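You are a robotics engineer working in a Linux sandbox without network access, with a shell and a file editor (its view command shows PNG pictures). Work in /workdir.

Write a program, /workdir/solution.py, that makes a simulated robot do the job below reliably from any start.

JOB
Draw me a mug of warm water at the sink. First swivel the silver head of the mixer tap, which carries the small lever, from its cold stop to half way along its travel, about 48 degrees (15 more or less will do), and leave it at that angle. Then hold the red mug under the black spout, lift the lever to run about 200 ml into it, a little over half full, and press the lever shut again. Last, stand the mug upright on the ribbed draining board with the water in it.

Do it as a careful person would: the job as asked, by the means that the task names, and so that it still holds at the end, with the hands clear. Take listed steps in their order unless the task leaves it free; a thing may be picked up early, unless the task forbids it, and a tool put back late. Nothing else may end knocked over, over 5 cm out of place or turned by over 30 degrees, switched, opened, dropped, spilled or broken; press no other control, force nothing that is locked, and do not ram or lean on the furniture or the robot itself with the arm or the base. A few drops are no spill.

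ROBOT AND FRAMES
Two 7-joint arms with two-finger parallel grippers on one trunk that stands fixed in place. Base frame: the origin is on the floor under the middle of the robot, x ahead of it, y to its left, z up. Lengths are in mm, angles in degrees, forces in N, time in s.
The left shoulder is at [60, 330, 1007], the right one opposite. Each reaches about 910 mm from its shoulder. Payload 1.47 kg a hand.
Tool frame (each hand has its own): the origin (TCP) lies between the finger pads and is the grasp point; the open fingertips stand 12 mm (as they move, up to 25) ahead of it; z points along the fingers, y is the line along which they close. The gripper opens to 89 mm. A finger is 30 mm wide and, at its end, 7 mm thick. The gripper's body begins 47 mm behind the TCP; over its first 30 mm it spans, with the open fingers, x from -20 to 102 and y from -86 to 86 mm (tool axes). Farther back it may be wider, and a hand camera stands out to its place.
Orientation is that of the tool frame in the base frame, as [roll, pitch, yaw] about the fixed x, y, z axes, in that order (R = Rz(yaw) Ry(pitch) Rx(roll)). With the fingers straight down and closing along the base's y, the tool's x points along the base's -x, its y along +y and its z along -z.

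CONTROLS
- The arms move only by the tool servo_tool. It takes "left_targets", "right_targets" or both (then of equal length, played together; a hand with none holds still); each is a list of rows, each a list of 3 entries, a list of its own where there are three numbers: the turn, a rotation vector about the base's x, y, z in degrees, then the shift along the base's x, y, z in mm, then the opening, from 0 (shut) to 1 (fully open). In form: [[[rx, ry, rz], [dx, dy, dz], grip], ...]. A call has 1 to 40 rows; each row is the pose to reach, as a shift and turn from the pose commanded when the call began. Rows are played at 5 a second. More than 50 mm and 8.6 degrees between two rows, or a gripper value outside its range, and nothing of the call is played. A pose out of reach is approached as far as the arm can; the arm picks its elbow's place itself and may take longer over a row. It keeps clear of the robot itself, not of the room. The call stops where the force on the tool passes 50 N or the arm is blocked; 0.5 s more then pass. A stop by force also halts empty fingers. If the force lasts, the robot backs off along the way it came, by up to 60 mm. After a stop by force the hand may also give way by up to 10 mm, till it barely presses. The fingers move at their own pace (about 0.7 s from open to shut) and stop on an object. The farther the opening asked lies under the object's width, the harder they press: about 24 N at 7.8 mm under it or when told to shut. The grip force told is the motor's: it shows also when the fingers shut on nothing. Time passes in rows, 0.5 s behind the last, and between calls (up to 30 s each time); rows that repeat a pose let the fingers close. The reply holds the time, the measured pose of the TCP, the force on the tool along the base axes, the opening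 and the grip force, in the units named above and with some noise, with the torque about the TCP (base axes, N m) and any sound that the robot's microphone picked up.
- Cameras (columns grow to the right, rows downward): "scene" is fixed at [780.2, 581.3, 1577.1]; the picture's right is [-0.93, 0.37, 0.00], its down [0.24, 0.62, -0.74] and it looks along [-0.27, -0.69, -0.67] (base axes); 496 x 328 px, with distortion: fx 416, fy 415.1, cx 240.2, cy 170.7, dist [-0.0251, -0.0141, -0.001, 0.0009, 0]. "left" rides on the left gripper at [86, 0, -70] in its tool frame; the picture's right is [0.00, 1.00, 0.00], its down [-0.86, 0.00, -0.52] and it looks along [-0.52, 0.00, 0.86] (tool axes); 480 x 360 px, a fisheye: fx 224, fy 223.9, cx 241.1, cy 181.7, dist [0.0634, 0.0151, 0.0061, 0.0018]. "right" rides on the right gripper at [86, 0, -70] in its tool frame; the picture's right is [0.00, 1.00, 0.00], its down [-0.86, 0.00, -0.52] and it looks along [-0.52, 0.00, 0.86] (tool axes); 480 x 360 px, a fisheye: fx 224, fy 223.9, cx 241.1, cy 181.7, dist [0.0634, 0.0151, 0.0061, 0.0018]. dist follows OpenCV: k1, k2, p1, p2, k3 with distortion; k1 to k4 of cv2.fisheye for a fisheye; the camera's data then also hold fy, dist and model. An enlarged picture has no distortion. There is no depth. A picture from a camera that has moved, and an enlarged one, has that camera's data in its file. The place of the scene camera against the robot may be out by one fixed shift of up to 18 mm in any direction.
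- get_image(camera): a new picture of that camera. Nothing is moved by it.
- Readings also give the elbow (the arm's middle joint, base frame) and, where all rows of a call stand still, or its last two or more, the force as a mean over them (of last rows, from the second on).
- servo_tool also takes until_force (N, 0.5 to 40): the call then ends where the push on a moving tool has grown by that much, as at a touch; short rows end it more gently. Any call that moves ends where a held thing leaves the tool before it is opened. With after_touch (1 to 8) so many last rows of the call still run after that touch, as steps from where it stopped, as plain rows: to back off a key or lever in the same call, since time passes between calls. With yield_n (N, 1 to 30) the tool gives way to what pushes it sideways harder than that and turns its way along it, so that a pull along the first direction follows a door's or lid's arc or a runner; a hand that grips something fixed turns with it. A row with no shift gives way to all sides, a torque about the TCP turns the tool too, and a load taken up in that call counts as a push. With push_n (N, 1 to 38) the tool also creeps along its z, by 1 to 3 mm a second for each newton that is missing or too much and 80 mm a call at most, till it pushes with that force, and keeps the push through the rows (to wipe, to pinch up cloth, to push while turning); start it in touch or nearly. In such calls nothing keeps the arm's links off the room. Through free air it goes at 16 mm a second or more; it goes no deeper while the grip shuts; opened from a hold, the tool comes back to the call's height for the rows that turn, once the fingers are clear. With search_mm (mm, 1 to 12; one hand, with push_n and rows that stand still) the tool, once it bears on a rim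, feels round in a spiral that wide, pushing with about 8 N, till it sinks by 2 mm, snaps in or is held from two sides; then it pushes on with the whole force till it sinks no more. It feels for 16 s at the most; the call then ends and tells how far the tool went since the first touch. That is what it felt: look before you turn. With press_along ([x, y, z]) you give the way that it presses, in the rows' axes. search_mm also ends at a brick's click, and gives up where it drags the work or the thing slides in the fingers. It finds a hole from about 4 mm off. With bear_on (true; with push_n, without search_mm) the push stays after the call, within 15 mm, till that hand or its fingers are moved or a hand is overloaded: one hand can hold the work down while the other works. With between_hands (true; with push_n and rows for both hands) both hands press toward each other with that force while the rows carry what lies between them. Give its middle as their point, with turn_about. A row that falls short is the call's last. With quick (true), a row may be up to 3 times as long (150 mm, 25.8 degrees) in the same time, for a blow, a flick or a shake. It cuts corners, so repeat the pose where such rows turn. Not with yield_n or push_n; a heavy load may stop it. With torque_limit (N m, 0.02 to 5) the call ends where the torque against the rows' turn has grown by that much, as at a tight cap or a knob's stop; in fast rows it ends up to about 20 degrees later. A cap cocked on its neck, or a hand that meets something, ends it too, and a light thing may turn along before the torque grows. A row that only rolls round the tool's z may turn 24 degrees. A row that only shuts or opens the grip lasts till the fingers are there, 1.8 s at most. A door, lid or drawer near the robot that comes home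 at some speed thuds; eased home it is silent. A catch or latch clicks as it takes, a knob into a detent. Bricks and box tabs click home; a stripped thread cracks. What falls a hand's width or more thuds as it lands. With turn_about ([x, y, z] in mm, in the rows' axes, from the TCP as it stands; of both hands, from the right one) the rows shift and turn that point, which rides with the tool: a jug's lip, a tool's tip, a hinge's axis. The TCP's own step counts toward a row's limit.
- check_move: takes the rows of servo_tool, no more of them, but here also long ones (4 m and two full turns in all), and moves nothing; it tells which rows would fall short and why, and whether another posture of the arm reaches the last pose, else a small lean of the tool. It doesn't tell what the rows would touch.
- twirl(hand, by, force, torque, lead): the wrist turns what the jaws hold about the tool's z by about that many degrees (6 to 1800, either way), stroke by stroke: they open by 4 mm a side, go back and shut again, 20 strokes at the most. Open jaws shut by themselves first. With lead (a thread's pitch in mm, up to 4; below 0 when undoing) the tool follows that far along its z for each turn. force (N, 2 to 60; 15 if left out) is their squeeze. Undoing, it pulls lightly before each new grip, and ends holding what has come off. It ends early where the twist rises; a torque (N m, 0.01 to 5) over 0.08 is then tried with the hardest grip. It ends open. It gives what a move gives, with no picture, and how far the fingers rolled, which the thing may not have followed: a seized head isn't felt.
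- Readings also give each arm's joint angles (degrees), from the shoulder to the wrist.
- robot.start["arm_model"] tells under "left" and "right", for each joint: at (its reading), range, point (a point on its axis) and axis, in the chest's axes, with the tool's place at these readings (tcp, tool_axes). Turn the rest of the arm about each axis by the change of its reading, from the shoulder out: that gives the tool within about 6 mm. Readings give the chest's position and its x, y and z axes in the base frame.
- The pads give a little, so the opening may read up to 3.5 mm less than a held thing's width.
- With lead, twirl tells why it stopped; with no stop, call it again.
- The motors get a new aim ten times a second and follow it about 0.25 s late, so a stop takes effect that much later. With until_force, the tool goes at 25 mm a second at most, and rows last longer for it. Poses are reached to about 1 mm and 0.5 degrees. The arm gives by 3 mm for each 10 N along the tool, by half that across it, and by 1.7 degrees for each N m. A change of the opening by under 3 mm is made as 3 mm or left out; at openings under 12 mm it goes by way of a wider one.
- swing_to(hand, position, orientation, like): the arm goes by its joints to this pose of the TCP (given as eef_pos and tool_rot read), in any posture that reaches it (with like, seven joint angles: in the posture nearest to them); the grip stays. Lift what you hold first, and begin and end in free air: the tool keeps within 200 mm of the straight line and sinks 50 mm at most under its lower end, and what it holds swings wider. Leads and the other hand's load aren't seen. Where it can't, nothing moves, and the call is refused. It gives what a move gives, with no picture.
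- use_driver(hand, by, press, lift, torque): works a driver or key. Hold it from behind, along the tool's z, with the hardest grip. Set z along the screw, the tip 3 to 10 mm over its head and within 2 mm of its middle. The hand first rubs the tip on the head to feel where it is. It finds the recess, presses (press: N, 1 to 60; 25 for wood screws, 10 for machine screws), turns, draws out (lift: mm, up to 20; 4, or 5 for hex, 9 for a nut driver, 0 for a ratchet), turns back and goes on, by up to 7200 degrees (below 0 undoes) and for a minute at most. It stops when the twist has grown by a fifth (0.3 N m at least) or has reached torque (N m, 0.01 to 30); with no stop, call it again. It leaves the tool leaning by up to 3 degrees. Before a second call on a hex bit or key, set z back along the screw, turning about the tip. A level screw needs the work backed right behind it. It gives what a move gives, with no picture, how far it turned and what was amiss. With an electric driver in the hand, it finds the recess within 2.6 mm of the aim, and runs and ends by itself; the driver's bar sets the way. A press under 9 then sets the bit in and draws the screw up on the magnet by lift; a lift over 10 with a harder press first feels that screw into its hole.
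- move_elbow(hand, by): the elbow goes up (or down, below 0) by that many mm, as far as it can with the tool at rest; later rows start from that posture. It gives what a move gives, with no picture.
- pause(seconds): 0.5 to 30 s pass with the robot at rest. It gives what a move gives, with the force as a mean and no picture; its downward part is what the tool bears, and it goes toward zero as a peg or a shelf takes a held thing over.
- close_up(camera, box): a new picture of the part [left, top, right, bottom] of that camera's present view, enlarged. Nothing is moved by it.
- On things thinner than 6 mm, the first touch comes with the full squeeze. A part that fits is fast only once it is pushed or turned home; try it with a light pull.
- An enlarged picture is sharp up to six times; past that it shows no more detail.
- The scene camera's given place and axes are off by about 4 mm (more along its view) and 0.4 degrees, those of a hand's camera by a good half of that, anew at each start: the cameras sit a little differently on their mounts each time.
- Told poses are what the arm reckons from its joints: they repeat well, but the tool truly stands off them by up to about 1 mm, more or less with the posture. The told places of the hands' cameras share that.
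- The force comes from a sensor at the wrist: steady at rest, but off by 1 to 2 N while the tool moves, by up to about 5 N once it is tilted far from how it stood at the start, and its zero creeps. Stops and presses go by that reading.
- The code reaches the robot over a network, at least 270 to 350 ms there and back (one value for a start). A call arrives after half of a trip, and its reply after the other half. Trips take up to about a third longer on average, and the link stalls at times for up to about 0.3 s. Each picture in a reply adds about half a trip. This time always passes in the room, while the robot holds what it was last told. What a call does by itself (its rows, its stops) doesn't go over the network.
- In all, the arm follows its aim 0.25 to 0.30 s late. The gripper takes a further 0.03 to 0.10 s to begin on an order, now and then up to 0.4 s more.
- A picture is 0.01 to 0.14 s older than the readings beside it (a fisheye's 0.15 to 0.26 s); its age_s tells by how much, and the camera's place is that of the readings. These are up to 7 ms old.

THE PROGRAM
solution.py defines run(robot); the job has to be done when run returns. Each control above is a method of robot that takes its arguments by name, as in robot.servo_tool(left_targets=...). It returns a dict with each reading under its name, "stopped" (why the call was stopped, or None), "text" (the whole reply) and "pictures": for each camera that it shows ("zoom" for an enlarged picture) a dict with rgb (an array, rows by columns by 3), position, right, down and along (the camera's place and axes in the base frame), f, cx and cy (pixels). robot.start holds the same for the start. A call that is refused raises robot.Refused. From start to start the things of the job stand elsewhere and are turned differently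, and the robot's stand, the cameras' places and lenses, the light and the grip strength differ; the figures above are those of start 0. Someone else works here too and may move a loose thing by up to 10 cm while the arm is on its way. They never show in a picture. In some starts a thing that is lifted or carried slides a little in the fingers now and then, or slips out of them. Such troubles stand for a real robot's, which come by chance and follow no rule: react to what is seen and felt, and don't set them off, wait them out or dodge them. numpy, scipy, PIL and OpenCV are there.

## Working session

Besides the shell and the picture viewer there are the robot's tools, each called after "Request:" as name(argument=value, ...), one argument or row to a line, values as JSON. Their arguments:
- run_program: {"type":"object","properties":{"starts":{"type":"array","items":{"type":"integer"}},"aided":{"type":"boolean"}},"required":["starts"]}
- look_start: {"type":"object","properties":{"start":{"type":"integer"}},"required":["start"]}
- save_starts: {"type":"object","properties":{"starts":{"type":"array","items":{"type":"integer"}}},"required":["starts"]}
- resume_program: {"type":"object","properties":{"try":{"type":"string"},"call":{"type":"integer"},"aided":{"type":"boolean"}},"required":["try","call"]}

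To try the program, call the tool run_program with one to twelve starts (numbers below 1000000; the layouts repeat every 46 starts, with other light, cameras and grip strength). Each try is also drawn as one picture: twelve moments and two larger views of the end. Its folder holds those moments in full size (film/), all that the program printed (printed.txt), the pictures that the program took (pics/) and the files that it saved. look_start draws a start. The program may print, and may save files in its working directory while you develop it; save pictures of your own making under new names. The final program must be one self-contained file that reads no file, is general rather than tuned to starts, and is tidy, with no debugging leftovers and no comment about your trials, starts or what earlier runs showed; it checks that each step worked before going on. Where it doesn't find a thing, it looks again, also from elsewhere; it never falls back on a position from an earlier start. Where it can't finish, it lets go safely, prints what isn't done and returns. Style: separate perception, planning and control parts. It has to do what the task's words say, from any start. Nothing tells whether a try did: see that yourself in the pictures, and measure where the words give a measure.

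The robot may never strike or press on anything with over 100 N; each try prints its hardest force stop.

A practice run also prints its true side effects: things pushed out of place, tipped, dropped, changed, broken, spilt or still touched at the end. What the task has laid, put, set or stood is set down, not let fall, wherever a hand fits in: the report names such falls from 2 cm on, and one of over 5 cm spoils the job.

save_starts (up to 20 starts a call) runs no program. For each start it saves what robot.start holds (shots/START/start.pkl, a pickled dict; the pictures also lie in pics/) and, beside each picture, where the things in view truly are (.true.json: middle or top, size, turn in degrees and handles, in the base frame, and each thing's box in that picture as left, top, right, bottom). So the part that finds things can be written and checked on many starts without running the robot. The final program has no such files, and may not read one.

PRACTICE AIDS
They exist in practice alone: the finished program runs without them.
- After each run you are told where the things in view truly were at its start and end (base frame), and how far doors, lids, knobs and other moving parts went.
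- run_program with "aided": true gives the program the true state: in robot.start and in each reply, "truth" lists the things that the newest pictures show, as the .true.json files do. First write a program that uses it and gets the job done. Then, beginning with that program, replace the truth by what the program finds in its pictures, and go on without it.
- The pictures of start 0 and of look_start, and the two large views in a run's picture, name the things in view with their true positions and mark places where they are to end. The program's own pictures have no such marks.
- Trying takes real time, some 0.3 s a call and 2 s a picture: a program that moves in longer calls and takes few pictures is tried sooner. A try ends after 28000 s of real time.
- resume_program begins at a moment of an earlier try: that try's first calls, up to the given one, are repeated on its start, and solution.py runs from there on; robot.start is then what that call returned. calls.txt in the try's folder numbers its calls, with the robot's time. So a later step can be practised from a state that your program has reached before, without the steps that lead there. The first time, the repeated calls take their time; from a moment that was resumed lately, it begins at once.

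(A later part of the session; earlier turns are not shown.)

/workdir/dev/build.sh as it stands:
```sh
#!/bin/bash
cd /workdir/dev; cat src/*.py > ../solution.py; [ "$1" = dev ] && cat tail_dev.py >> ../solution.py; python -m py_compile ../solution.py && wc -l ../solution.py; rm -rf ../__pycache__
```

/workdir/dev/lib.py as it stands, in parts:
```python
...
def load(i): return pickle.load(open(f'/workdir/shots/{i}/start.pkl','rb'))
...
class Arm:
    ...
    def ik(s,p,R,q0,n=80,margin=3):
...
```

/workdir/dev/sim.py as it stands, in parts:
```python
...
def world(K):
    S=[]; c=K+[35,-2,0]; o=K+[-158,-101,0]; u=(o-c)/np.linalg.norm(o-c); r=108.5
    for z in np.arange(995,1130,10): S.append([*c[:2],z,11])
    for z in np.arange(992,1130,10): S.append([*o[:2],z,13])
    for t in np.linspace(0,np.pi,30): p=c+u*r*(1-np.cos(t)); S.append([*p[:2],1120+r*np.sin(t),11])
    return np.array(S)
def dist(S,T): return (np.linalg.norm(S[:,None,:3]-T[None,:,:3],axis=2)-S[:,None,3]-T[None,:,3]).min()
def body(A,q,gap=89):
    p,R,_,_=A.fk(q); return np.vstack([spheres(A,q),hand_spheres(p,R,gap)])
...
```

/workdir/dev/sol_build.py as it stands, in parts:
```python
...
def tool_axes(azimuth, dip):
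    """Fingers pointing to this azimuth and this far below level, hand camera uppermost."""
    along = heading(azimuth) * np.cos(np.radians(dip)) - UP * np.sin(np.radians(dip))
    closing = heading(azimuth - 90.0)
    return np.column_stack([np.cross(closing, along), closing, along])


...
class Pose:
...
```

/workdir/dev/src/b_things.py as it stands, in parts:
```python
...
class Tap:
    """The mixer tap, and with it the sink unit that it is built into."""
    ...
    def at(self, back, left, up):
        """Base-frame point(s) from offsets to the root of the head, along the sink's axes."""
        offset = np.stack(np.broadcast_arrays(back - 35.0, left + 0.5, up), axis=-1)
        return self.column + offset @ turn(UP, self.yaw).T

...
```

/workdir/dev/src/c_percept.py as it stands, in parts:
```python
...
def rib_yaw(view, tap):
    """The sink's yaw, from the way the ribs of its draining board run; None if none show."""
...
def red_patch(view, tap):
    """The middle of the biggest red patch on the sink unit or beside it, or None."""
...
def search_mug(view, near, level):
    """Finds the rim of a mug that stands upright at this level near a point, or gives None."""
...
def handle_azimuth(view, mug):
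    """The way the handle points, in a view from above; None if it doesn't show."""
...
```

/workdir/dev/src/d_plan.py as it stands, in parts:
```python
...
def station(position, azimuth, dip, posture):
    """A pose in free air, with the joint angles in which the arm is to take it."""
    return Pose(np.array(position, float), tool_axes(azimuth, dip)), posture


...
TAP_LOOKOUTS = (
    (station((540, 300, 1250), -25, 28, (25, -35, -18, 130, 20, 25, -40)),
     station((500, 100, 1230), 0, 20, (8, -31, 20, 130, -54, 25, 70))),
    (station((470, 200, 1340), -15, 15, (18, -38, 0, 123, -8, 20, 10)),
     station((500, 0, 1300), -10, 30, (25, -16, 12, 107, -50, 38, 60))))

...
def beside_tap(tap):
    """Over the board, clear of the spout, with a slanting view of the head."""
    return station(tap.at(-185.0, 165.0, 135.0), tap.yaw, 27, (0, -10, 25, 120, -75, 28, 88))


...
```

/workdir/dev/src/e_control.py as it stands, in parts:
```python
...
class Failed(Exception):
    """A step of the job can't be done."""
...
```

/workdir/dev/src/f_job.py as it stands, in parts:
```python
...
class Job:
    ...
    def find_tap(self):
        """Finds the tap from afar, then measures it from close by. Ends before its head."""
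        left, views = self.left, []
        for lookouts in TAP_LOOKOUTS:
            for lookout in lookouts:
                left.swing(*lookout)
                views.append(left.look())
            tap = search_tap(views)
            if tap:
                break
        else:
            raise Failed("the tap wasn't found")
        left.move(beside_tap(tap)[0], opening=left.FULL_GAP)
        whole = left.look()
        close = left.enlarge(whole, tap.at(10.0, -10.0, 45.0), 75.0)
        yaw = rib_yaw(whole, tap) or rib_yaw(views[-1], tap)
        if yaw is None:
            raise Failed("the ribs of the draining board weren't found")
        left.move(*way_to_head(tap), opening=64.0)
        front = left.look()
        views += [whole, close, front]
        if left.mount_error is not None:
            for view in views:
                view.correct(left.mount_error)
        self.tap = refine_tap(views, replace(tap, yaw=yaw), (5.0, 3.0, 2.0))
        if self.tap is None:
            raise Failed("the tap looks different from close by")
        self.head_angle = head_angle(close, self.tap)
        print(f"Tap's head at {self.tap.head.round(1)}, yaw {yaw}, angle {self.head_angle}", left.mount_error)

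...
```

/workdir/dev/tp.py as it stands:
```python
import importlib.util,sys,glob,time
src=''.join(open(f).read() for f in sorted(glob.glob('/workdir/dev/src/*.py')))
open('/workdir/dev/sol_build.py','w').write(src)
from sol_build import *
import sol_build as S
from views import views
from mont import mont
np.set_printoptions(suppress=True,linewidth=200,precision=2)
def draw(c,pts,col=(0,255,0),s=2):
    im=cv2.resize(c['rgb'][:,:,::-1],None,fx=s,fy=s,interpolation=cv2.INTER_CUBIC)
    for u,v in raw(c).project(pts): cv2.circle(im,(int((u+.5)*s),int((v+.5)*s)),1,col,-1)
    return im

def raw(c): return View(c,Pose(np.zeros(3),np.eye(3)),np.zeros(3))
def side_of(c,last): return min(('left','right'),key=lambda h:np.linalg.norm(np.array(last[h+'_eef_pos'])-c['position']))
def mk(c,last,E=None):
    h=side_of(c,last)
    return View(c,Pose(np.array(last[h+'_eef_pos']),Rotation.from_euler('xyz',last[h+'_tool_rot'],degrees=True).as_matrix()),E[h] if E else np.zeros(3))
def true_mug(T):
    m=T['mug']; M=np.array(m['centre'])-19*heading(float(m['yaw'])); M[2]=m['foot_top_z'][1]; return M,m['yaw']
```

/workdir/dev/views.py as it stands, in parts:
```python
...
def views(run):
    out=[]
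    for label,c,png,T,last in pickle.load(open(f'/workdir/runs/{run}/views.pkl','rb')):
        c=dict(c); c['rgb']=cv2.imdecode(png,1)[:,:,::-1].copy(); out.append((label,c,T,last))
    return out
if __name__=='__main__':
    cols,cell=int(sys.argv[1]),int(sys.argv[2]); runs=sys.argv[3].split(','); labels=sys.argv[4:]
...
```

```bash
cd /workdir/dev; python - <<'E'
import re
p='src/d_plan.py'; s=open(p).read()
s=s.replace("(25, -35, -18, 130, 20, 25, -40)","(29, -36, -24, 130, 15, 26, -34)").replace("(8, -31, 20, 130, -54, 25, 70)","(16, -30, 15, 130, -60, 28, 75)")
s=s.replace("(18, -38, 0, 123, -8, 20, 10)","(14, -45, 3, 135, -1, 15, 3)").replace("(25, -16, 12, 107, -50, 38, 60)","(33, -15, 10, 105, -40, 44, 52)")
open(p,'w').write(s)
p='src/f_job.py'; s=open(p).read()
s=s.replace("""        yaw = rib_yaw(whole, tap) or rib_yaw(views[-1], tap)
        if yaw is None:
            raise Failed("the ribs of the draining board weren't found")
""","""        yaws = [yaw for yaw in (rib_yaw(view, tap) for view in (whole, *views)) if yaw is not None]
        if not yaws:
            raise Failed("the ribs of the draining board weren't found")
        yaw = yaws[0]
        print("yaws", yaws)
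""")
open(p,'w').write(s)
E
cat > mock.py <<'E'
"""Kinematic stand-in: runs the real Job with perception replaced by the truth; reports clearances."""
import sys
from tp import *
import sim
from lib import load,truth,Arm
def rep(A,Q,K,gap,other):
    W=sim.world(K); r=np.full(5,999.)
    for q in Q[::max(1,len(Q)//8)].tolist()+[Q[-1]]:
        S_=sim.body(A,np.array(q),gap); d=S_[:,:3]-K
        m=(d[:,0]-S_[:,3]<-255)&(d[:,0]+S_[:,3]>-450)&(d[:,1]+S_[:,3]>20)&(d[:,1]-S_[:,3]<350)
        r=np.minimum(r,[sim.dist(S_,W),(d[:,1]-S_[:,3]+460).min(),(S_[m,2]-S_[m,3]-955).min() if m.any() else 999,(S_[:,2]-S_[:,3]-860).min(),sim.dist(S_,other)])
    return r
if __name__=='__main__':
    for K in ([708,-11,926],[708,-111,926],[858,-61,926],[808,-11,926],[808,-111,926]):
        st=load(0); A=Arm(st,'left'); tap=Tap(np.array(K)+[35,-.5,0.],0.,-152.8)
        for off,dy in (((-185,165,135),0),((-185,130,150),0),((-185,130,150),-15),((-185,165,135),-20),((-185,165,135),-30),((-190,150,160),-25),((-190,150,160),10)):
            P=Pose(tap.at(*map(float,off)),tool_axes(dy,27))
            print(K,off,dy,[ (A.ik(P.position,P.axes,s,150)[0].round().astype(int).tolist()) for s in ((0,-10,25,120,-75,28,88),(16,-30,15,130,-60,28,75))])
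E
python mock.py
```

```text
[708, -11, 926] (-185, 165, 135) 0 [[-4, -24, 22, 142, -91, 10, 107], [-1, -24, 19, 142, -92, 11, 106]]
[708, -11, 926] (-185, 130, 150) 0 [[0, -23, 24, 140, -81, 16, 100], [4, -22, 21, 140, -82, 17, 100]]
[708, -11, 926] (-185, 130, 150) -15 [[3, -19, 13, 135, -114, -2, 117], [3, -19, 13, 135, -113, -2, 117]]
[708, -11, 926] (-185, 165, 135) -20 [[41, -20, -27, 136, -133, 0, 123], [-25, -23, 29, 151, -53, -25, 52]]
[708, -11, 926] (-185, 165, 135) -30 [[1, -15, 0, 147, -66, -28, 49], [-2, -15, 2, 147, -66, -29, 50]]
[708, -11, 926] (-190, 150, 160) -25 [[-9, -20, 13, 145, -72, -22, 64], [1, -20, 5, 146, -67, -19, 58]]
[708, -11, 926] (-190, 150, 160) 10 [[3, -25, 25, 140, -71, 27, 97], [6, -24, 23, 140, -72, 29, 98]]
[708, -111, 926] (-185, 165, 135) 0 [[4, -14, 32, 133, -82, 27, 106], [5, -14, 31, 133, -83, 27, 106]]
[708, -111, 926] (-185, 130, 150) 0 [[6, -10, 35, 128, -78, 32, 103], [7, -10, 33, 128, -78, 33, 103]]
[708, -111, 926] (-185, 130, 150) -15 [[1, -12, 30, 130, -91, 10, 104], [5, -12, 26, 130, -92, 11, 104]]
[708, -111, 926] (-185, 165, 135) -20 [[3, -12, 22, 130, -119, 2, 125], [5, -12, 19, 130, -118, 2, 124]]
[708, -111, 926] (-185, 165, 135) -30 [[49, -10, -22, 124, -152, -2, 147], [-28, -16, 45, 144, -45, -24, 47]]
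[708, -111, 926] (-190, 150, 160) -25 [[5, -13, 18, 127, -114, -4, 116], [6, -13, 17, 127, -113, -4, 116]]
[708, -111, 926] (-190, 150, 160) 10 [[7, -11, 37, 126, -71, 44, 103], [7, -11, 36, 126, -71, 44, 103]]
[858, -61, 926] (-185, 165, 135) 0 [[-3, 9, 26, 112, -95, 22, 103], [1, 8, 21, 112, -95, 21, 103]]
[858, -61, 926] (-185, 130, 150) 0 [[-1, 11, 28, 108, -90, 26, 98], [3, 10, 24, 108, -89, 26, 98]]
[858, -61, 926] (-185, 130, 150) -15 [[-3, 11, 22, 107, -98, 6, 96], [4, 11, 15, 107, -98, 4, 97]]
[858, -61, 926] (-185, 165, 135) -20 [[-10, 13, 25, 104, -124, -3, 117], [-6, 13, 20, 103, -128, -4, 121]]
[858, -61, 926] (-185, 165, 135) -30 [[-37, 23, 53, 104, -117, -7, 94], [0, 14, 8, 113, -69, -21, 56]]
[858, -61, 926] (-190, 150, 160) -25 [[-9, 12, 21, 105, -103, -10, 94], [-7, 12, 19, 104, -105, -10, 95]]
[858, -61, 926] (-190, 150, 160) 10 [[0, 9, 31, 108, -84, 38, 98], [3, 9, 27, 108, -84, 37, 98]]
[808, -11, 926] (-185, 165, 135) 0 [[-5, -4, 21, 124, -100, 14, 109], [-1, -4, 17, 124, -100, 14, 109]]
[808, -11, 926] (-185, 130, 150) 0 [[-3, -3, 24, 122, -91, 18, 102], [0, -3, 20, 122, -91, 18, 102]]
[808, -11, 926] (-185, 130, 150) -15 [[-5, 0, 18, 116, -116, -2, 116], [1, 0, 12, 116, -116, -1, 116]]
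[808, -11, 926] (-185, 165, 135) -20 [[-61, 5, 77, 111, -172, -5, 166], [0, -1, 11, 137, -23, -20, 18]]
[808, -11, 926] (-185, 165, 135) -30 [[-6, 4, 7, 126, -71, -27, 54], [-5, 4, 5, 126, -71, -27, 54]]
[808, -11, 926] (-190, 150, 160) -25 [[-9, -1, 14, 127, -67, -19, 57], [-1, -1, 6, 127, -68, -19, 57]]
[808, -11, 926] (-190, 150, 160) 10 [[-2, -5, 26, 123, -82, 29, 100], [1, -5, 23, 123, -82, 29, 100]]
[808, -111, 926] (-185, 165, 135) 0 [[1, 4, 30, 117, -91, 28, 104], [3, 4, 28, 117, -91, 28, 104]]
[808, -111, 926] (-185, 130, 150) 0 [[3, 7, 33, 112, -87, 34, 100], [5, 7, 31, 112, -87, 33, 100]]
[808, -111, 926] (-185, 130, 150) -15 [[1, 6, 26, 113, -96, 12, 99], [6, 6, 21, 113, -96, 12, 100]]
[808, -111, 926] (-185, 165, 135) -20 [[-3, 6, 24, 113, -117, 2, 115], [3, 6, 18, 112, -118, 2, 116]]
[808, -111, 926] (-185, 165, 135) -30 [[-29, 13, 51, 106, -142, -5, 129], [-34, 14, 56, 108, -134, -4, 120]]
[808, -111, 926] (-190, 150, 160) -25 [[-3, 5, 22, 111, -107, -4, 103], [5, 5, 15, 111, -108, -5, 104]]
[808, -111, 926] (-190, 150, 160) 10 [[3, 6, 36, 111, -81, 45, 101], [5, 6, 34, 111, -81, 45, 101]]
```

```bash
cd /workdir/dev; python - <<'E'
p='src/d_plan.py'; s=open(p).read()
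s=s.replace("station(tap.at(-185.0, 165.0, 135.0), tap.yaw, 27, (0, -10, 25, 120, -75, 28, 88))","station(tap.at(-190.0, 150.0, 145.0), tap.yaw + 8.0, 27, (2, -8, 28, 122, -78, 34, 100))")
open(p,'w').write(s)
E
cat > t_mug.py <<'E'
from tp import *
E={'left':np.array([-2.4,1.3,-1.1]),'right':np.array([-2.6,.6,.7])}
tap=Tap(np.array([893,-61.5,926.]),0.,-152.8)
V=views('009_start0')
for l,c,T,last in V:
    if l not in('board','top130','top45','top45z','via','sidepre','sideprez','side70','side70z','end','endz','top_left'): continue
    v=mk(c,last,E); M,y=true_mug(T); t=time.time(); p=red_patch(v,tap); m=None if p is None else search_mug(v,p,860.)
    print(l,p if p is None else (p-M).round(0),m and (m.rim-M).round(1),m and handle_azimuth(v,m),y,round(time.time()-t,2))
E
python t_mug.py; ./build.sh dev
```

```text
board [ 34.  24. -35.] None None 57.0 0.2
top130 [ 32.  34. -35.] [ 1.2  1.1 -1.1] 54.70252452262583 57.0 0.18
top45 [ 31.  29. -35.] [1.2 1.3 1. ] 54.14950985417059 57.0 0.16
top45z [ 30.  28. -35.] [1.1 1.  1.1] 54.447421238561226 57.0 0.14
top_left [ 36.  21. -35.] [1.2 1.4 0.3] 39.263128344130436 42.0 0.16
via [ 48.  43. -35.] None None 42.0 0.15
sidepre [-24. -21. -35.] [1.4 1.  0.6] 42.02098632458488 42.0 0.16
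sideprez [-24. -21. -35.] [1.4 0.6 1.1] 42.05128351516615 42.0 0.14
side70 [-20. -18. -35.] [0.8 1.3 0.6] None 42.0 0.16
side70z [-20. -19. -35.] [1.1 0.9 0.6] None 42.0 0.14
end [-25. -22. -35.] [0.6 0.2 0.5] 42.14283723073242 42.0 0.15
endz [-24. -22. -35.] [ 0.7 -0.3  0.8] 42.23779550015965 42.0 0.14
980 ../solution.py
```

Request:
run_program(
  starts=[3,22,18,13],
  aided=true,
)

```text
start 3: the program ran to its end; ended at 86 s after 51 calls; force stops 0; side effects: mug is still touched; picture: runs/010_start3/film.png
truly, at the start (base frame, mm): tap heat knob middle [697.0, -11.0, 926.0], turned to -0.0 degrees (shut 0.0, open 95.0); mug middle [294.0, 171.0, 907.0], turned -6.0 degrees; draining board top [365.0, 185.0, 860.0], turned -90.0 degrees; sponge middle [533.0, 136.0, 880.0]; tap spout middle [643.0, -64.0, 1106.0], turned to 0.0 degrees (shut -100.0, open 60.0); sponge cloth middle [531.0, 126.0, 865.0], its own corners [[475.0, 217.0, 862.0], [469.0, 38.0, 862.0], [477.0, 39.0, 866.0], [483.0, 218.0, 866.0]], 53% lying open; small burner cap middle [405.0, 499.0, 864.0], turned -90.0 degrees; pan support middle [405.0, 499.0, 862.0], turned -90.0 degrees; tap lever middle [699.0, -53.0, 961.0], turned to 0.0 degrees (shut 0.0, open 30.0)
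truly, at the end (base frame, mm): tap heat knob middle [697.0, -11.0, 926.0], turned to 47.0 degrees (shut 0.0, open 95.0); mug middle [377.0, 229.0, 910.0], turned 61.0 degrees; draining board top [365.0, 185.0, 860.0], turned -90.0 degrees; sponge middle [533.0, 136.0, 880.0]; sponge cloth middle [531.0, 126.0, 865.0], its own corners [[475.0, 217.0, 862.0], [469.0, 38.0, 862.0], [477.0, 39.0, 866.0], [483.0, 218.0, 866.0]], 53% lying open; oven knob middle [237.0, 425.0, 790.0], turned to 0.0 degrees (shut 0.0, open 240.0); small burner cap middle [405.0, 499.0, 864.0], turned -90.0 degrees; pan support middle [405.0, 499.0, 862.0], turned -90.0 degrees; pot lid middle [660.0, 499.0, 995.0], turned -90.0 degrees; glass cooker lid middle [804.0, 649.0, 1171.0], turned to 90.0 degrees (shut 0.0, open 91.0); belly pot middle [660.0, 499.0, 927.0], turned -138.0 degrees; tap lever middle [699.0, -14.0, 981.0], turned to 0.0 degrees (shut 0.0, open 30.0); tap spout middle [643.0, -64.0, 1106.0], turned to 0.0 degrees (shut -100.0, open 60.0); pan support middle [660.0, 499.0, 862.0], turned -90.0 degrees; cutlery holder middle [791.0, 154.0, 927.0], turned -93.0 degrees; fork middle [796.0, 129.0, 957.0], turned -22.0 degrees
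truly, parts that move: tap heat knob turns from 0 (shut) to 95 (open) degrees: -0 at the start, -0 to 47 on the way, 47 at the end; tap spout turns from -100 (shut) to 60 (open) degrees: 0 at the start, 0 to 0 on the way, 0 at the end; tap lever turns from 0 (shut) to 30 (open) degrees: 0 at the start, 0 to 0 on the way, 0 at the end; glass cooker lid turns from 0 (shut) to 91 (open) degrees: 90 at the start, 90 to 90 on the way, 90 at the end; dish spray trigger turns from 0 (shut) to 20 (open) degrees: -0 at the start, -0 to -0 on the way, -0 at the end; hand soap pump slides from 0 (shut) to 11 (open) mm: -0 at the start, -0 to -0 on the way, -0 at the end; oven knob turns from 0 (shut) to 240 (open) degrees: 0 at the start, 0 to 0 on the way, 0 at the end
 947.8] F [-0.1, 0.0, -2.8] gap 77.9 q [50, -42, -13, 155, -9, 67, 8]  
  #31 servo l t54.0 [368.8, 212.4, 947.4] F [-0.2, 0.1, -2.8] gap 77.9 q [32, -27, -10, 145, -5, 61, 56]  
  #32 servo l t56.3 [368.9, 212.3, 934.1] F [-0.1, 0.2, -2.4] gap 77.9 q [32, -26, -10, 147, -5, 59, 56] stopped in row 7 (left hand): the force on the tool changed by as much as was asked; the commanded pose now lies on the row's line, as far along as the tool got 
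  #33 servo l t57.5 [369.1, 212.2, 934.1] F [-0.12, 0.09, -0.27] gap 88.5 q [32, -26, -10, 147, -5, 59, 55]  
  #34 servo l t59.5 [368.4, 212.1, 1013.8] F [-0.1, 0.1, 0.1] gap 88.5 q [31, -29, -8, 136, -4, 73, 55]  
  #35 swing l t61.1 [318.9, 171.9, 1181.5] F [0.5, 0.8, -0.3] gap 88.5 q [38, -40, 0, 119, -9, 88, 38]  
  #36 pic left {'heat ': 47.0, 'spout': 0.0} ('mug', [368.0, 212.0], [860.0, 955.0], 59.0, 0)
mug Mug(rim=array([369.9, 211.2, 956.3]), axis=array([0., 0., 1.]), handle=58.830740776888064) place [368.7 212.3 860.7]
  #38 swing l t65.1 [480.3, 499.5, 1250.0] F [1.4, 0.8, -0.6] gap 88.5 q [-19, -22, -2, 104, 0, 69, -2]  
  #39 swing r t68.0 [309.0, 103.3, 1200.7] F [0.2, 0.6, -0.7] gap 88.9 q [57, -8, 2, 94, 0, 74, 0]  
  #40 swing r t71.8 [339.7, 158.4, 1041.6] F [-0.5, 0.8, -1.5] gap 88.9 q [58, -1, 3, 146, 0, -33, 0]  
  #41 pic right {'heat ': 47.0, 'spout': 0.0, 'lever': 0.0} ('mug', [368.0, 212.0], [860.0, 955.0], 59.0, 0)
  #43 servo r t74.7 [333.8, 151.2, 954.4] F [-0.6, 1.2, -2.0] gap 88.9 q [57, 14, 3, 149, 0, -51, -1]  
  #44 pic right {'heat ': 47.0, 'lever': 0.0, 'spout': 0.0} ('mug', [368.0, 212.0], [860.0, 955.0], 59.0, 0)
  #46 servo r t77.2 [338.7, 161.3, 949.5] F [-0.9, 0.8, -1.3] gap 88.9 q [57, 16, 4, 147, 0, -51, -1]  
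  #47 servo r t80.4 [365.4, 208.9, 928.2] F [-0.4, 0.8, -1.6] gap 88.9 q [60, 26, 0, 135, 0, -49, 0]  
  #48 pic right {'heat ': 47.0, 'lever': 0.0, 'spout': 0.0} ('mug', [368.0, 212.0], [860.0, 955.0], 59.0, 0)
close in right [368.2 212.9 955.7] False Mug(rim=array([368.6, 213. , 956. ]), axis=array([0., 0., 1.]), handle=59.79730524628866)
  #49 servo r t82.9 [365.5, 208.5, 928.3] F [-0.63, 0.83, -1.55] gap 77.1 q [60, 26, 0, 135, 0, -49, 0]  
  #50 servo r t85.0 [365.1, 208.7, 973.1] F [-0.4, 0.9, -4.6] gap 77.9 q [60, 18, 0, 136, 0, -42, 0]  
  #51 pic right {'heat ': 47.0, 'lever': 0.0, 'spout': 0.0} ('mug', [368.0, 212.0], [862.0, 957.0], 61.0, 0)
hold 77.9 None
Stopped: the mug has left the fingers. Not done: run the water into the mug; stand the mug on the board.

start 22: the program ran to its end; ended at 200 s after 122 calls; force stops 0; side effects: none; picture: runs/010_start22/film.png
truly, at the start (base frame, mm): tap heat knob middle [797.0, -111.0, 926.0], turned to -0.0 degrees (shut 0.0, open 95.0); mug middle [469.0, 203.0, 907.0], turned -177.0 degrees; draining board top [465.0, 85.0, 860.0], turned -90.0 degrees; tap spout middle [743.0, -164.0, 1106.0], turned to 0.0 degrees (shut -100.0, open 60.0); sponge middle [633.0, 36.0, 880.0]; sponge cloth middle [631.0, 26.0, 865.0], its own corners [[575.0, 117.0, 862.0], [569.0, -62.0, 862.0], [577.0, -61.0, 866.0], [583.0, 118.0, 866.0]], 53% lying open; small burner cap middle [505.0, 399.0, 864.0], turned -90.0 degrees; oven knob middle [337.0, 325.0, 790.0], turned to 0.0 degrees (shut 0.0, open 240.0); pan support middle [505.0, 399.0, 862.0], turned -90.0 degrees
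truly, at the end (base frame, mm): tap heat knob middle [797.0, -111.0, 926.0], turned to 48.5 degrees (shut 0.0, open 95.0); mug middle [484.0, 154.0, 907.0], turned 47.0 degrees; draining board top [465.0, 85.0, 860.0], turned -90.0 degrees; small burner cap middle [505.0, 399.0, 864.0], turned -90.0 degrees; pot lid middle [760.0, 399.0, 995.0], turned -90.0 degrees; sponge middle [633.0, 36.0, 880.0]; pan support middle [505.0, 399.0, 862.0], turned -90.0 degrees; sponge cloth middle [631.0, 26.0, 865.0], its own corners [[575.0, 117.0, 862.0], [569.0, -62.0, 862.0], [577.0, -61.0, 866.0], [583.0, 118.0, 866.0]], 53% lying open; tap spout middle [743.0, -164.0, 1106.0], turned to 0.0 degrees (shut -100.0, open 60.0); glass cooker lid middle [904.0, 549.0, 1171.0], turned to 90.0 degrees (shut 0.0, open 91.0); large burner cap middle [505.0, 709.0, 864.0], turned -90.0 degrees; pan support middle [505.0, 709.0, 862.0], turned -90.0 degrees; belly pot middle [760.0, 399.0, 927.0], turned -138.0 degrees
truly, parts that move: tap heat knob turns from 0 (shut) to 95 (open) degrees: -0 at the start, -0 to 50.2 on the way, 48.5 at the end; tap spout turns from -100 (shut) to 60 (open) degrees: 0 at the start, 0 to 0 on the way, 0 at the end; oven knob turns from 0 (shut) to 240 (open) degrees: 0 at the start, 0 to 0 on the way, 0 at the end; glass cooker lid turns from 0 (shut) to 91 (open) degrees: 90 at the start, 90 to 90 on the way, 90 at the end; tap lever turns from 0 (shut) to 30 (open) degrees: 0 at the start, 0 to 7.8 on the way, 0 at the end; dish spray trigger turns from 0 (shut) to 20 (open) degrees: -0 at the start, -0 to -0 on the way, -0 at the end; hand soap pump slides from 0 (shut) to 11 (open) mm: -0 at the start, -0 to -0 on the way, -0 at the end; back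 right ring knob turns from 0 (shut) to 160 (open) degrees: 0 at the start, 0 to 0 on the way, 0 at the end
164.3 [640.7, -216.2, 928.5] F [-1.0, -0.64, -3.29] gap 77.5 q [24, 23, -15, 140, -4, -51, 7]  
water (164.3, 74.4138634046891)
  #104 pause r t165.6 [640.7, -216.2, 928.4] F [-1.0, -0.63, -3.56] gap 77.5 q [24, 23, -15, 140, -4, -51, 7]  
water (165.6, 101.93679918450562)
  #105 pause r t166.9 [640.7, -216.2, 928.4] F [-1.02, -0.63, -3.82] gap 77.5 q [24, 23, -15, 140, -4, -51, 7]  
water (166.9, 128.44036697247705)
  #106 servo l t169.7 [791.0, -114.0, 994.7] F [-13.7, 6.9, 0.9] gap 10.0 q [22, 58, 29, 53, -96, 39, 85]  
  #107 pause r t171.6 [640.1, -216.1, 928.8] F [-0.95, -0.61, -4.45] gap 77.5 q [24, 23, -15, 140, -4, -51, 7]  
193 ml have run into the mug.
  #108 servo l t173.6 [791.1, -114.0, 994.5] F [-0.48, 0.02, -0.26] gap 35.6 q [22, 58, 29, 53, -96, 39, 85]  
  #109 servo l t176.1 [620.6, 36.4, 1070.7] F [-0.5, -0.4, -0.4] gap 35.6 q [10, 7, 28, 112, -84, 42, 103]  
  #110 swing l t179.2 [480.0, 499.6, 1250.0] F [-0.5, -0.2, -0.2] gap 35.6 q [-19, -22, -2, 104, 0, 69, -2]  
  #111 pause r t180.4 [640.5, -216.3, 928.5] F [-0.89, -0.5, -4.5] gap 77.5 q [24, 23, -15, 140, -4, -51, 7]  
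  #112 pause r t182.2 [640.4, -216.2, 928.5] F [-0.89, -0.5, -4.53] gap 77.5 q [24, 23, -15, 140, -4, -51, 7]  
after 0.03000000000000025
  #113 servo r t184.3 [611.9, -136.1, 928.6] F [-1.0, -0.6, -4.5] gap 77.5 q [29, 22, -11, 142, -3, -52, 5]  
  #114 pic right {'heat ': 48.5, 'lever': 0.0, 'spout': 0.0} ('mug', [617.0, -135.0], [861.0, 957.0], 17.0, 0)
hold 77.5 (array([28.7, -0.3, -5. ]), 1.808249165608617)
  #115 servo r t189.2 [467.0, 136.5, 938.7] F [-0.8, -0.7, -4.4] gap 77.5 q [46, 24, 4, 135, 1, -47, -2]  
  #116 pic right {'heat ': 48.5, 'lever': 0.0, 'spout': 0.0} ('mug', [470.0, 140.0], [871.0, 967.0], 46.0, 0)
hold 77.5 (array([28.8, -0.8, -5.2]), 0.35332324010611954)
  #117 servo r t192.0 [467.5, 136.4, 927.1] F [-0.7, -0.5, -2.3] gap 77.5 q [46, 26, 4, 135, 1, -49, -2] stopped in row 7 (right hand): the force on the tool changed by as much as was asked; the commanded pose now lies on the row's line, as far along as the tool got 
  #118 servo r t193.2 [466.8, 136.8, 927.7] F [-0.9, -0.57, -0.23] gap 88.8 q [46, 26, 4, 135, 1, -49, -2]  
  #119 servo r t195.9 [429.6, 94.8, 1039.3] F [-0.7, -0.5, 0.4] gap 88.8 q [44, -1, 5, 146, 0, -34, 0]  
  #120 pic right {'heat ': 48.5, 'spout': 0.0, 'lever': 0.0} ('mug', [471.0, 140.0], [860.0, 955.0], 47.0, 0)
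  #122 swing r t200.1 [388.2, 46.5, 1199.9] F [-0.5, -0.1, 0.0] gap 88.8 q [46, -9, 2, 95, 0, 74, 0]

start 18: the program ran to its end; ended at 279 s after 211 calls; force stops 0; side effects: none; picture: runs/010_start18/film.png
truly, at the start (base frame, mm): tap heat knob middle [697.0, -111.0, 926.0], turned to -0.0 degrees (shut 0.0, open 95.0); mug middle [376.0, 79.0, 907.0], turned -160.0 degrees; draining board top [365.0, 85.0, 860.0], turned -90.0 degrees; sponge middle [533.0, 36.0, 880.0]; sponge cloth middle [531.0, 26.0, 865.0], its own corners [[475.0, 117.0, 862.0], [469.0, -62.0, 862.0], [477.0, -61.0, 866.0], [483.0, 118.0, 866.0]], 53% lying open; tap spout middle [643.0, -164.0, 1106.0], turned to 0.0 degrees (shut -100.0, open 60.0); small burner cap middle [405.0, 399.0, 864.0], turned -90.0 degrees; pan support middle [405.0, 399.0, 862.0], turned -90.0 degrees; oven knob middle [237.0, 325.0, 790.0], turned to 0.0 degrees (shut 0.0, open 240.0); pot lid middle [660.0, 399.0, 995.0], turned -90.0 degrees
truly, at the end (base frame, mm): tap heat knob middle [697.0, -111.0, 926.0], turned to 48.8 degrees (shut 0.0, open 95.0); mug middle [376.0, 79.0, 907.0], turned -160.0 degrees; draining board top [365.0, 85.0, 860.0], turned -90.0 degrees; sponge middle [533.0, 36.0, 880.0]; sponge cloth middle [531.0, 26.0, 865.0], its own corners [[475.0, 117.0, 862.0], [469.0, -62.0, 862.0], [477.0, -61.0, 866.0], [483.0, 118.0, 866.0]], 53% lying open; small burner cap middle [405.0, 399.0, 864.0], turned -90.0 degrees; pan support middle [405.0, 399.0, 862.0], turned -90.0 degrees; tap spout middle [643.0, -164.0, 1106.0], turned to 0.0 degrees (shut -100.0, open 60.0); tap lever middle [699.0, -112.0, 982.0], turned to 0.0 degrees (shut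 0.0, open 30.0); cutlery holder middle [791.0, 54.0, 927.0], turned -93.0 degrees; fork middle [796.0, 29.0, 957.0], turned -22.0 degrees; belly pot middle [660.0, 399.0, 927.0], turned -138.0 degrees; tablespoon middle [800.0, 69.0, 961.0], turned 2.0 degrees; pan support middle [660.0, 399.0, 862.0], turned -90.0 degrees
truly, parts that move: tap heat knob turns from 0 (shut) to 95 (open) degrees: -0 at the start, -0 to 48.8 on the way, 48.8 at the end; tap spout turns from -100 (shut) to 60 (open) degrees: 0 at the start, 0 to 0 on the way, 0 at the end; oven knob turns from 0 (shut) to 240 (open) degrees: 0 at the start, 0 to 0 on the way, 0 at the end; glass cooker lid turns from 0 (shut) to 91 (open) degrees: 90 at the start, 90 to 90 on the way, 90 at the end; tap lever turns from 0 (shut) to 30 (open) degrees: 0 at the start, 0 to 0 on the way, 0 at the end; dish spray trigger turns from 0 (shut) to 20 (open) degrees: -0 at the start, -0 to -0 on the way, -0 at the end; hand soap pump slides from 0 (shut) to 11 (open) mm: -0 at the start, -0 to -0 on the way, -0 at the end
 -2, 124, 0, 67, 72]  
  #188 swing l t250.2 [320.8, 72.3, 1177.7] F [0.3, 0.6, -1.1] gap 88.9 q [46, -27, 4, 111, -10, 86, 50]  
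  #189 pic left {'heat ': 48.8, 'spout': 0.0} ('mug', [394.0, 85.0], [860.0, 955.0], -160.0, 0)
mug Mug(rim=array([392.1,  85.5, 956.8]), axis=array([0., 0., 1.]), handle=-159.91173174706807) place [371.1 142.2 857.3]
  #191 servo l t253.4 [391.8, 85.7, 1001.9] F [0.0, 0.0, 0.2] gap 88.9 q [37, -12, 0, 124, 0, 68, 71]  
  #192 pic left {'heat ': 48.8, 'spout': 0.0, 'lever': 0.0} ('mug', [394.0, 85.0], [860.0, 955.0], -160.0, 0)
  #194 servo l t255.8 [392.6, 83.4, 985.3] F [0.4, 0.5, -0.3] gap 88.9 q [37, -11, 0, 126, 0, 65, 71]  
  #195 servo l t258.8 [392.8, 83.6, 930.3] F [0.1, 0.0, -0.1] gap 88.9 q [36, -8, 0, 132, 0, 56, 71]  
  #196 pic left {'heat ': 48.8, 'spout': 0.0, 'lever': 0.0} ('mug', [394.0, 85.0], [860.0, 955.0], -160.0, 0)
close in left [392.6  83.7 952.3] False None
  #197 servo l t261.1 [392.1, 83.5, 998.0] F [0.0, 0.3, -0.1] gap 88.9 q [36, -12, 1, 124, 0, 67, 71]  
  #198 servo l t262.5 [392.5, 83.6, 997.7] F [-0.01, 0.4, -0.13] gap 88.9 q [36, -12, 1, 124, 0, 67, 71]  
  #199 pic left {'heat ': 48.8, 'spout': 0.0, 'lever': 0.0} ('mug', [394.0, 85.0], [860.0, 955.0], -160.0, 0)
  #201 servo l t264.9 [392.6, 83.9, 985.3] F [0.1, 0.0, 0.2] gap 88.9 q [36, -11, 1, 126, 0, 65, 71]  
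  #202 servo l t267.9 [392.4, 83.6, 929.8] F [0.1, 0.4, -0.3] gap 88.9 q [35, -8, 1, 132, 0, 56, 71]  
  #203 pic left {'heat ': 48.8, 'spout': 0.0, 'lever': 0.0} ('mug', [394.0, 85.0], [860.0, 955.0], -160.0, 0)
close in left [392.6  83.9 952.3] False None
  #204 servo l t270.1 [392.4, 83.8, 997.8] F [0.2, 0.0, -0.1] gap 88.9 q [35, -12, 2, 124, 0, 67, 71]  
  #205 servo l t271.5 [392.5, 83.9, 997.3] F [0.07, 0.08, -0.03] gap 88.9 q [35, -12, 2, 124, 0, 67, 71]  
  #206 pic left {'heat ': 48.8, 'spout': 0.0, 'lever': 0.0} ('mug', [394.0, 85.0], [860.0, 955.0], -160.0, 0)
  #208 servo l t273.9 [392.5, 84.0, 985.6] F [0.2, 0.5, -0.2] gap 88.9 q [35, -11, 2, 126, 0, 65, 71]  
  #209 servo l t277.0 [393.2, 84.1, 930.1] F [0.0, 0.2, -0.6] gap 88.9 q [34, -8, 2, 132, 0, 56, 71]  
  #210 pic left {'heat ': 48.8, 'spout': 0.0, 'lever': 0.0} ('mug', [394.0, 85.0], [860.0, 955.0], -160.0, 0)
close in left [392.8  84.1 952.3] False None
  #211 servo l t279.2 [392.6, 84.3, 997.8] F [0.6, -0.2, 0.1] gap 88.9 q [38, -12, -2, 125, 0, 67, 72]  
Stopped: the mug couldn't be picked up. Not done: run the water into the mug; stand the mug on the board.

start 13: the program ran to its end; ended at 276 s after 180 calls; force stops 0; side effects: none; picture: runs/010_start13/film.png
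truly, at the start (base frame, mm): tap heat knob middle [697.0, -10.0, 926.0], turned to -0.0 degrees (shut 0.0, open 95.0); mug middle [363.0, 246.0, 907.0], turned 130.0 degrees; draining board top [365.0, 185.0, 860.0], turned -90.0 degrees; tap spout middle [643.0, -64.0, 1106.0], turned to 0.0 degrees (shut -100.0, open 60.0); sponge middle [533.0, 136.0, 880.0]; hand soap pump middle [748.0, -323.0, 999.0], slid to -0.0 (shut 0.0, open 11.0); sponge cloth middle [531.0, 126.0, 865.0], its own corners [[475.0, 217.0, 862.0], [469.0, 38.0, 862.0], [477.0, 40.0, 866.0], [483.0, 218.0, 866.0]], 53% lying open; dish spray trigger middle [779.0, -150.0, 1027.0], turned to -0.0 degrees (shut 0.0, open 20.0); hand soap bottle middle [749.0, -326.0, 921.0], turned -90.0 degrees; tap lever middle [699.0, -53.0, 961.0], turned to 0.0 degrees (shut 0.0, open 30.0)
truly, at the end (base frame, mm): tap heat knob middle [697.0, -10.0, 926.0], turned to 49.3 degrees (shut 0.0, open 95.0); mug middle [377.0, 225.0, 907.0], turned 60.0 degrees; draining board top [365.0, 185.0, 860.0], turned -90.0 degrees; pot lid middle [660.0, 499.0, 995.0], turned -90.0 degrees; glass cooker lid middle [804.0, 649.0, 1171.0], turned to 90.0 degrees (shut 0.0, open 91.0); belly pot middle [660.0, 499.0, 927.0], turned -138.0 degrees; tap spout middle [643.0, -64.0, 1106.0], turned to 0.0 degrees (shut -100.0, open 60.0); sponge middle [533.0, 136.0, 880.0]; small burner cap middle [405.0, 499.0, 864.0], turned -90.0 degrees; pan support middle [405.0, 499.0, 862.0], turned -90.0 degrees; sponge cloth middle [531.0, 126.0, 865.0], its own corners [[475.0, 217.0, 862.0], [469.0, 38.0, 862.0], [477.0, 40.0, 866.0], [483.0, 218.0, 866.0]], 53% lying open; pan support middle [660.0, 499.0, 862.0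], turned -90.0 degrees
truly, parts that move: tap heat knob turns from 0 (shut) to 95 (open) degrees: -0 at the start, -0 to 50.3 on the way, 49.3 at the end; tap spout turns from -100 (shut) to 60 (open) degrees: 0 at the start, 0 to 0 on the way, 0 at the end; hand soap pump slides from 0 (shut) to 11 (open) mm: -0 at the start, -0 to -0 on the way, -0 at the end; dish spray trigger turns from 0 (shut) to 20 (open) degrees: -0 at the start, -0 to -0 on the way, -0 at the end; tap lever turns from 0 (shut) to 30 (open) degrees: 0 at the start, 0 to 7.6 on the way, 0 at the end; glass cooker lid turns from 0 (shut) to 91 (open) degrees: 90 at the start, 90 to 90 on the way, 90 at the end; oven knob turns from 0 (shut) to 240 (open) degrees: 0 at the start, 0 to 0 on the way, 0 at the end
#161 pause r t239.1 [541.0, -116.2, 926.9] F [0.68, -0.26, -3.54] gap 77.1 q [40, 17, -17, 154, -3, -58, 6]  
water (239.1, 67.27828746177371)
  #162 pause r t240.4 [541.0, -116.2, 926.8] F [0.7, -0.24, -3.81] gap 77.1 q [40, 17, -17, 154, -3, -58, 6]  
water (240.4, 94.80122324159024)
  #163 pause r t241.7 [541.0, -116.2, 926.8] F [0.71, -0.27, -4.07] gap 77.1 q [40, 17, -17, 154, -3, -58, 6]  
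water (241.7, 121.30479102956173)
  #164 servo l t245.2 [690.8, -11.1, 994.6] F [-12.2, 7.2, 2.6] gap 9.7 q [18, 25, 17, 99, -106, 30, 114]  
  #165 pause r t247.1 [540.6, -116.0, 927.0] F [0.66, -0.26, -4.88] gap 77.1 q [40, 17, -17, 154, -3, -58, 6]  
204 ml have run into the mug.
  #166 servo l t249.3 [691.0, -11.4, 994.4] F [0.02, 0.2, 0.27] gap 35.6 q [18, 25, 17, 99, -106, 30, 114]  
  #167 servo l t251.9 [519.3, 137.4, 1069.6] F [0.0, 0.0, 0.2] gap 35.6 q [16, -21, 14, 140, -80, 30, 102]  
  #168 swing l t255.0 [480.3, 499.7, 1250.4] F [0.1, -0.4, 0.3] gap 35.6 q [-20, -22, -2, 104, 0, 69, -2]  
  #169 pause r t256.4 [540.9, -116.2, 926.7] F [0.09, -0.12, -4.83] gap 77.1 q [39, 17, -17, 154, -3, -58, 6]  
  #170 pause r t258.2 [540.9, -116.2, 926.7] F [0.07, -0.13, -4.84] gap 77.1 q [39, 17, -17, 154, -3, -58, 6]  
after 0.009999999999999787
  #171 servo r t260.2 [496.0, -42.6, 933.4] F [0.5, -0.4, -4.7] gap 77.6 q [44, 15, -12, 155, -2, -57, 4]  
  #172 pic right {'heat ': 49.3, 'lever': 0.0, 'spout': 0.0} ('mug', [498.0, -41.0], [852.0, 950.0], 33.0, 1)
hold 77.6 (array([18. , -0.1, -2. ]), 2.3331060555029177)
  #173 servo r t265.3 [366.9, 206.8, 948.9] F [0.7, -0.4, -4.5] gap 77.6 q [60, 22, 1, 136, 0, -46, 0]  
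  #174 pic right {'heat ': 49.3, 'lever': 0.0, 'spout': 0.0} ('mug', [368.0, 210.0], [867.0, 965.0], 60.0, 1)
hold 77.6 (array([17.8, -0.2, -1.8]), 2.157624321036294)
  #175 servo r t267.9 [367.3, 206.4, 940.2] F [0.8, 0.3, -3.6] gap 77.6 q [60, 24, 1, 135, 0, -48, 0] stopped in row 6 (right hand): the force on the tool changed by as much as was asked; the commanded pose now lies on the row's line, as far along as the tool got 
  #176 servo r t269.1 [367.4, 206.6, 940.7] F [0.75, 0.09, -0.82] gap 88.8 q [60, 24, 1, 135, 0, -47, 0]  
  #177 servo r t271.6 [338.4, 158.1, 1039.2] F [0.4, -0.4, 0.5] gap 88.8 q [58, -1, 2, 147, 0, -34, 0]  
  #178 pic right {'heat ': 49.3, 'spout': 0.0, 'lever': 0.0} ('mug', [368.0, 209.0], [860.0, 955.0], 60.0, 0)
  #180 swing r t275.9 [308.0, 103.6, 1200.6] F [-0.3, -0.3, -0.5] gap 88.8 q [57, -9, 3, 95, 1, 74, 0]
```

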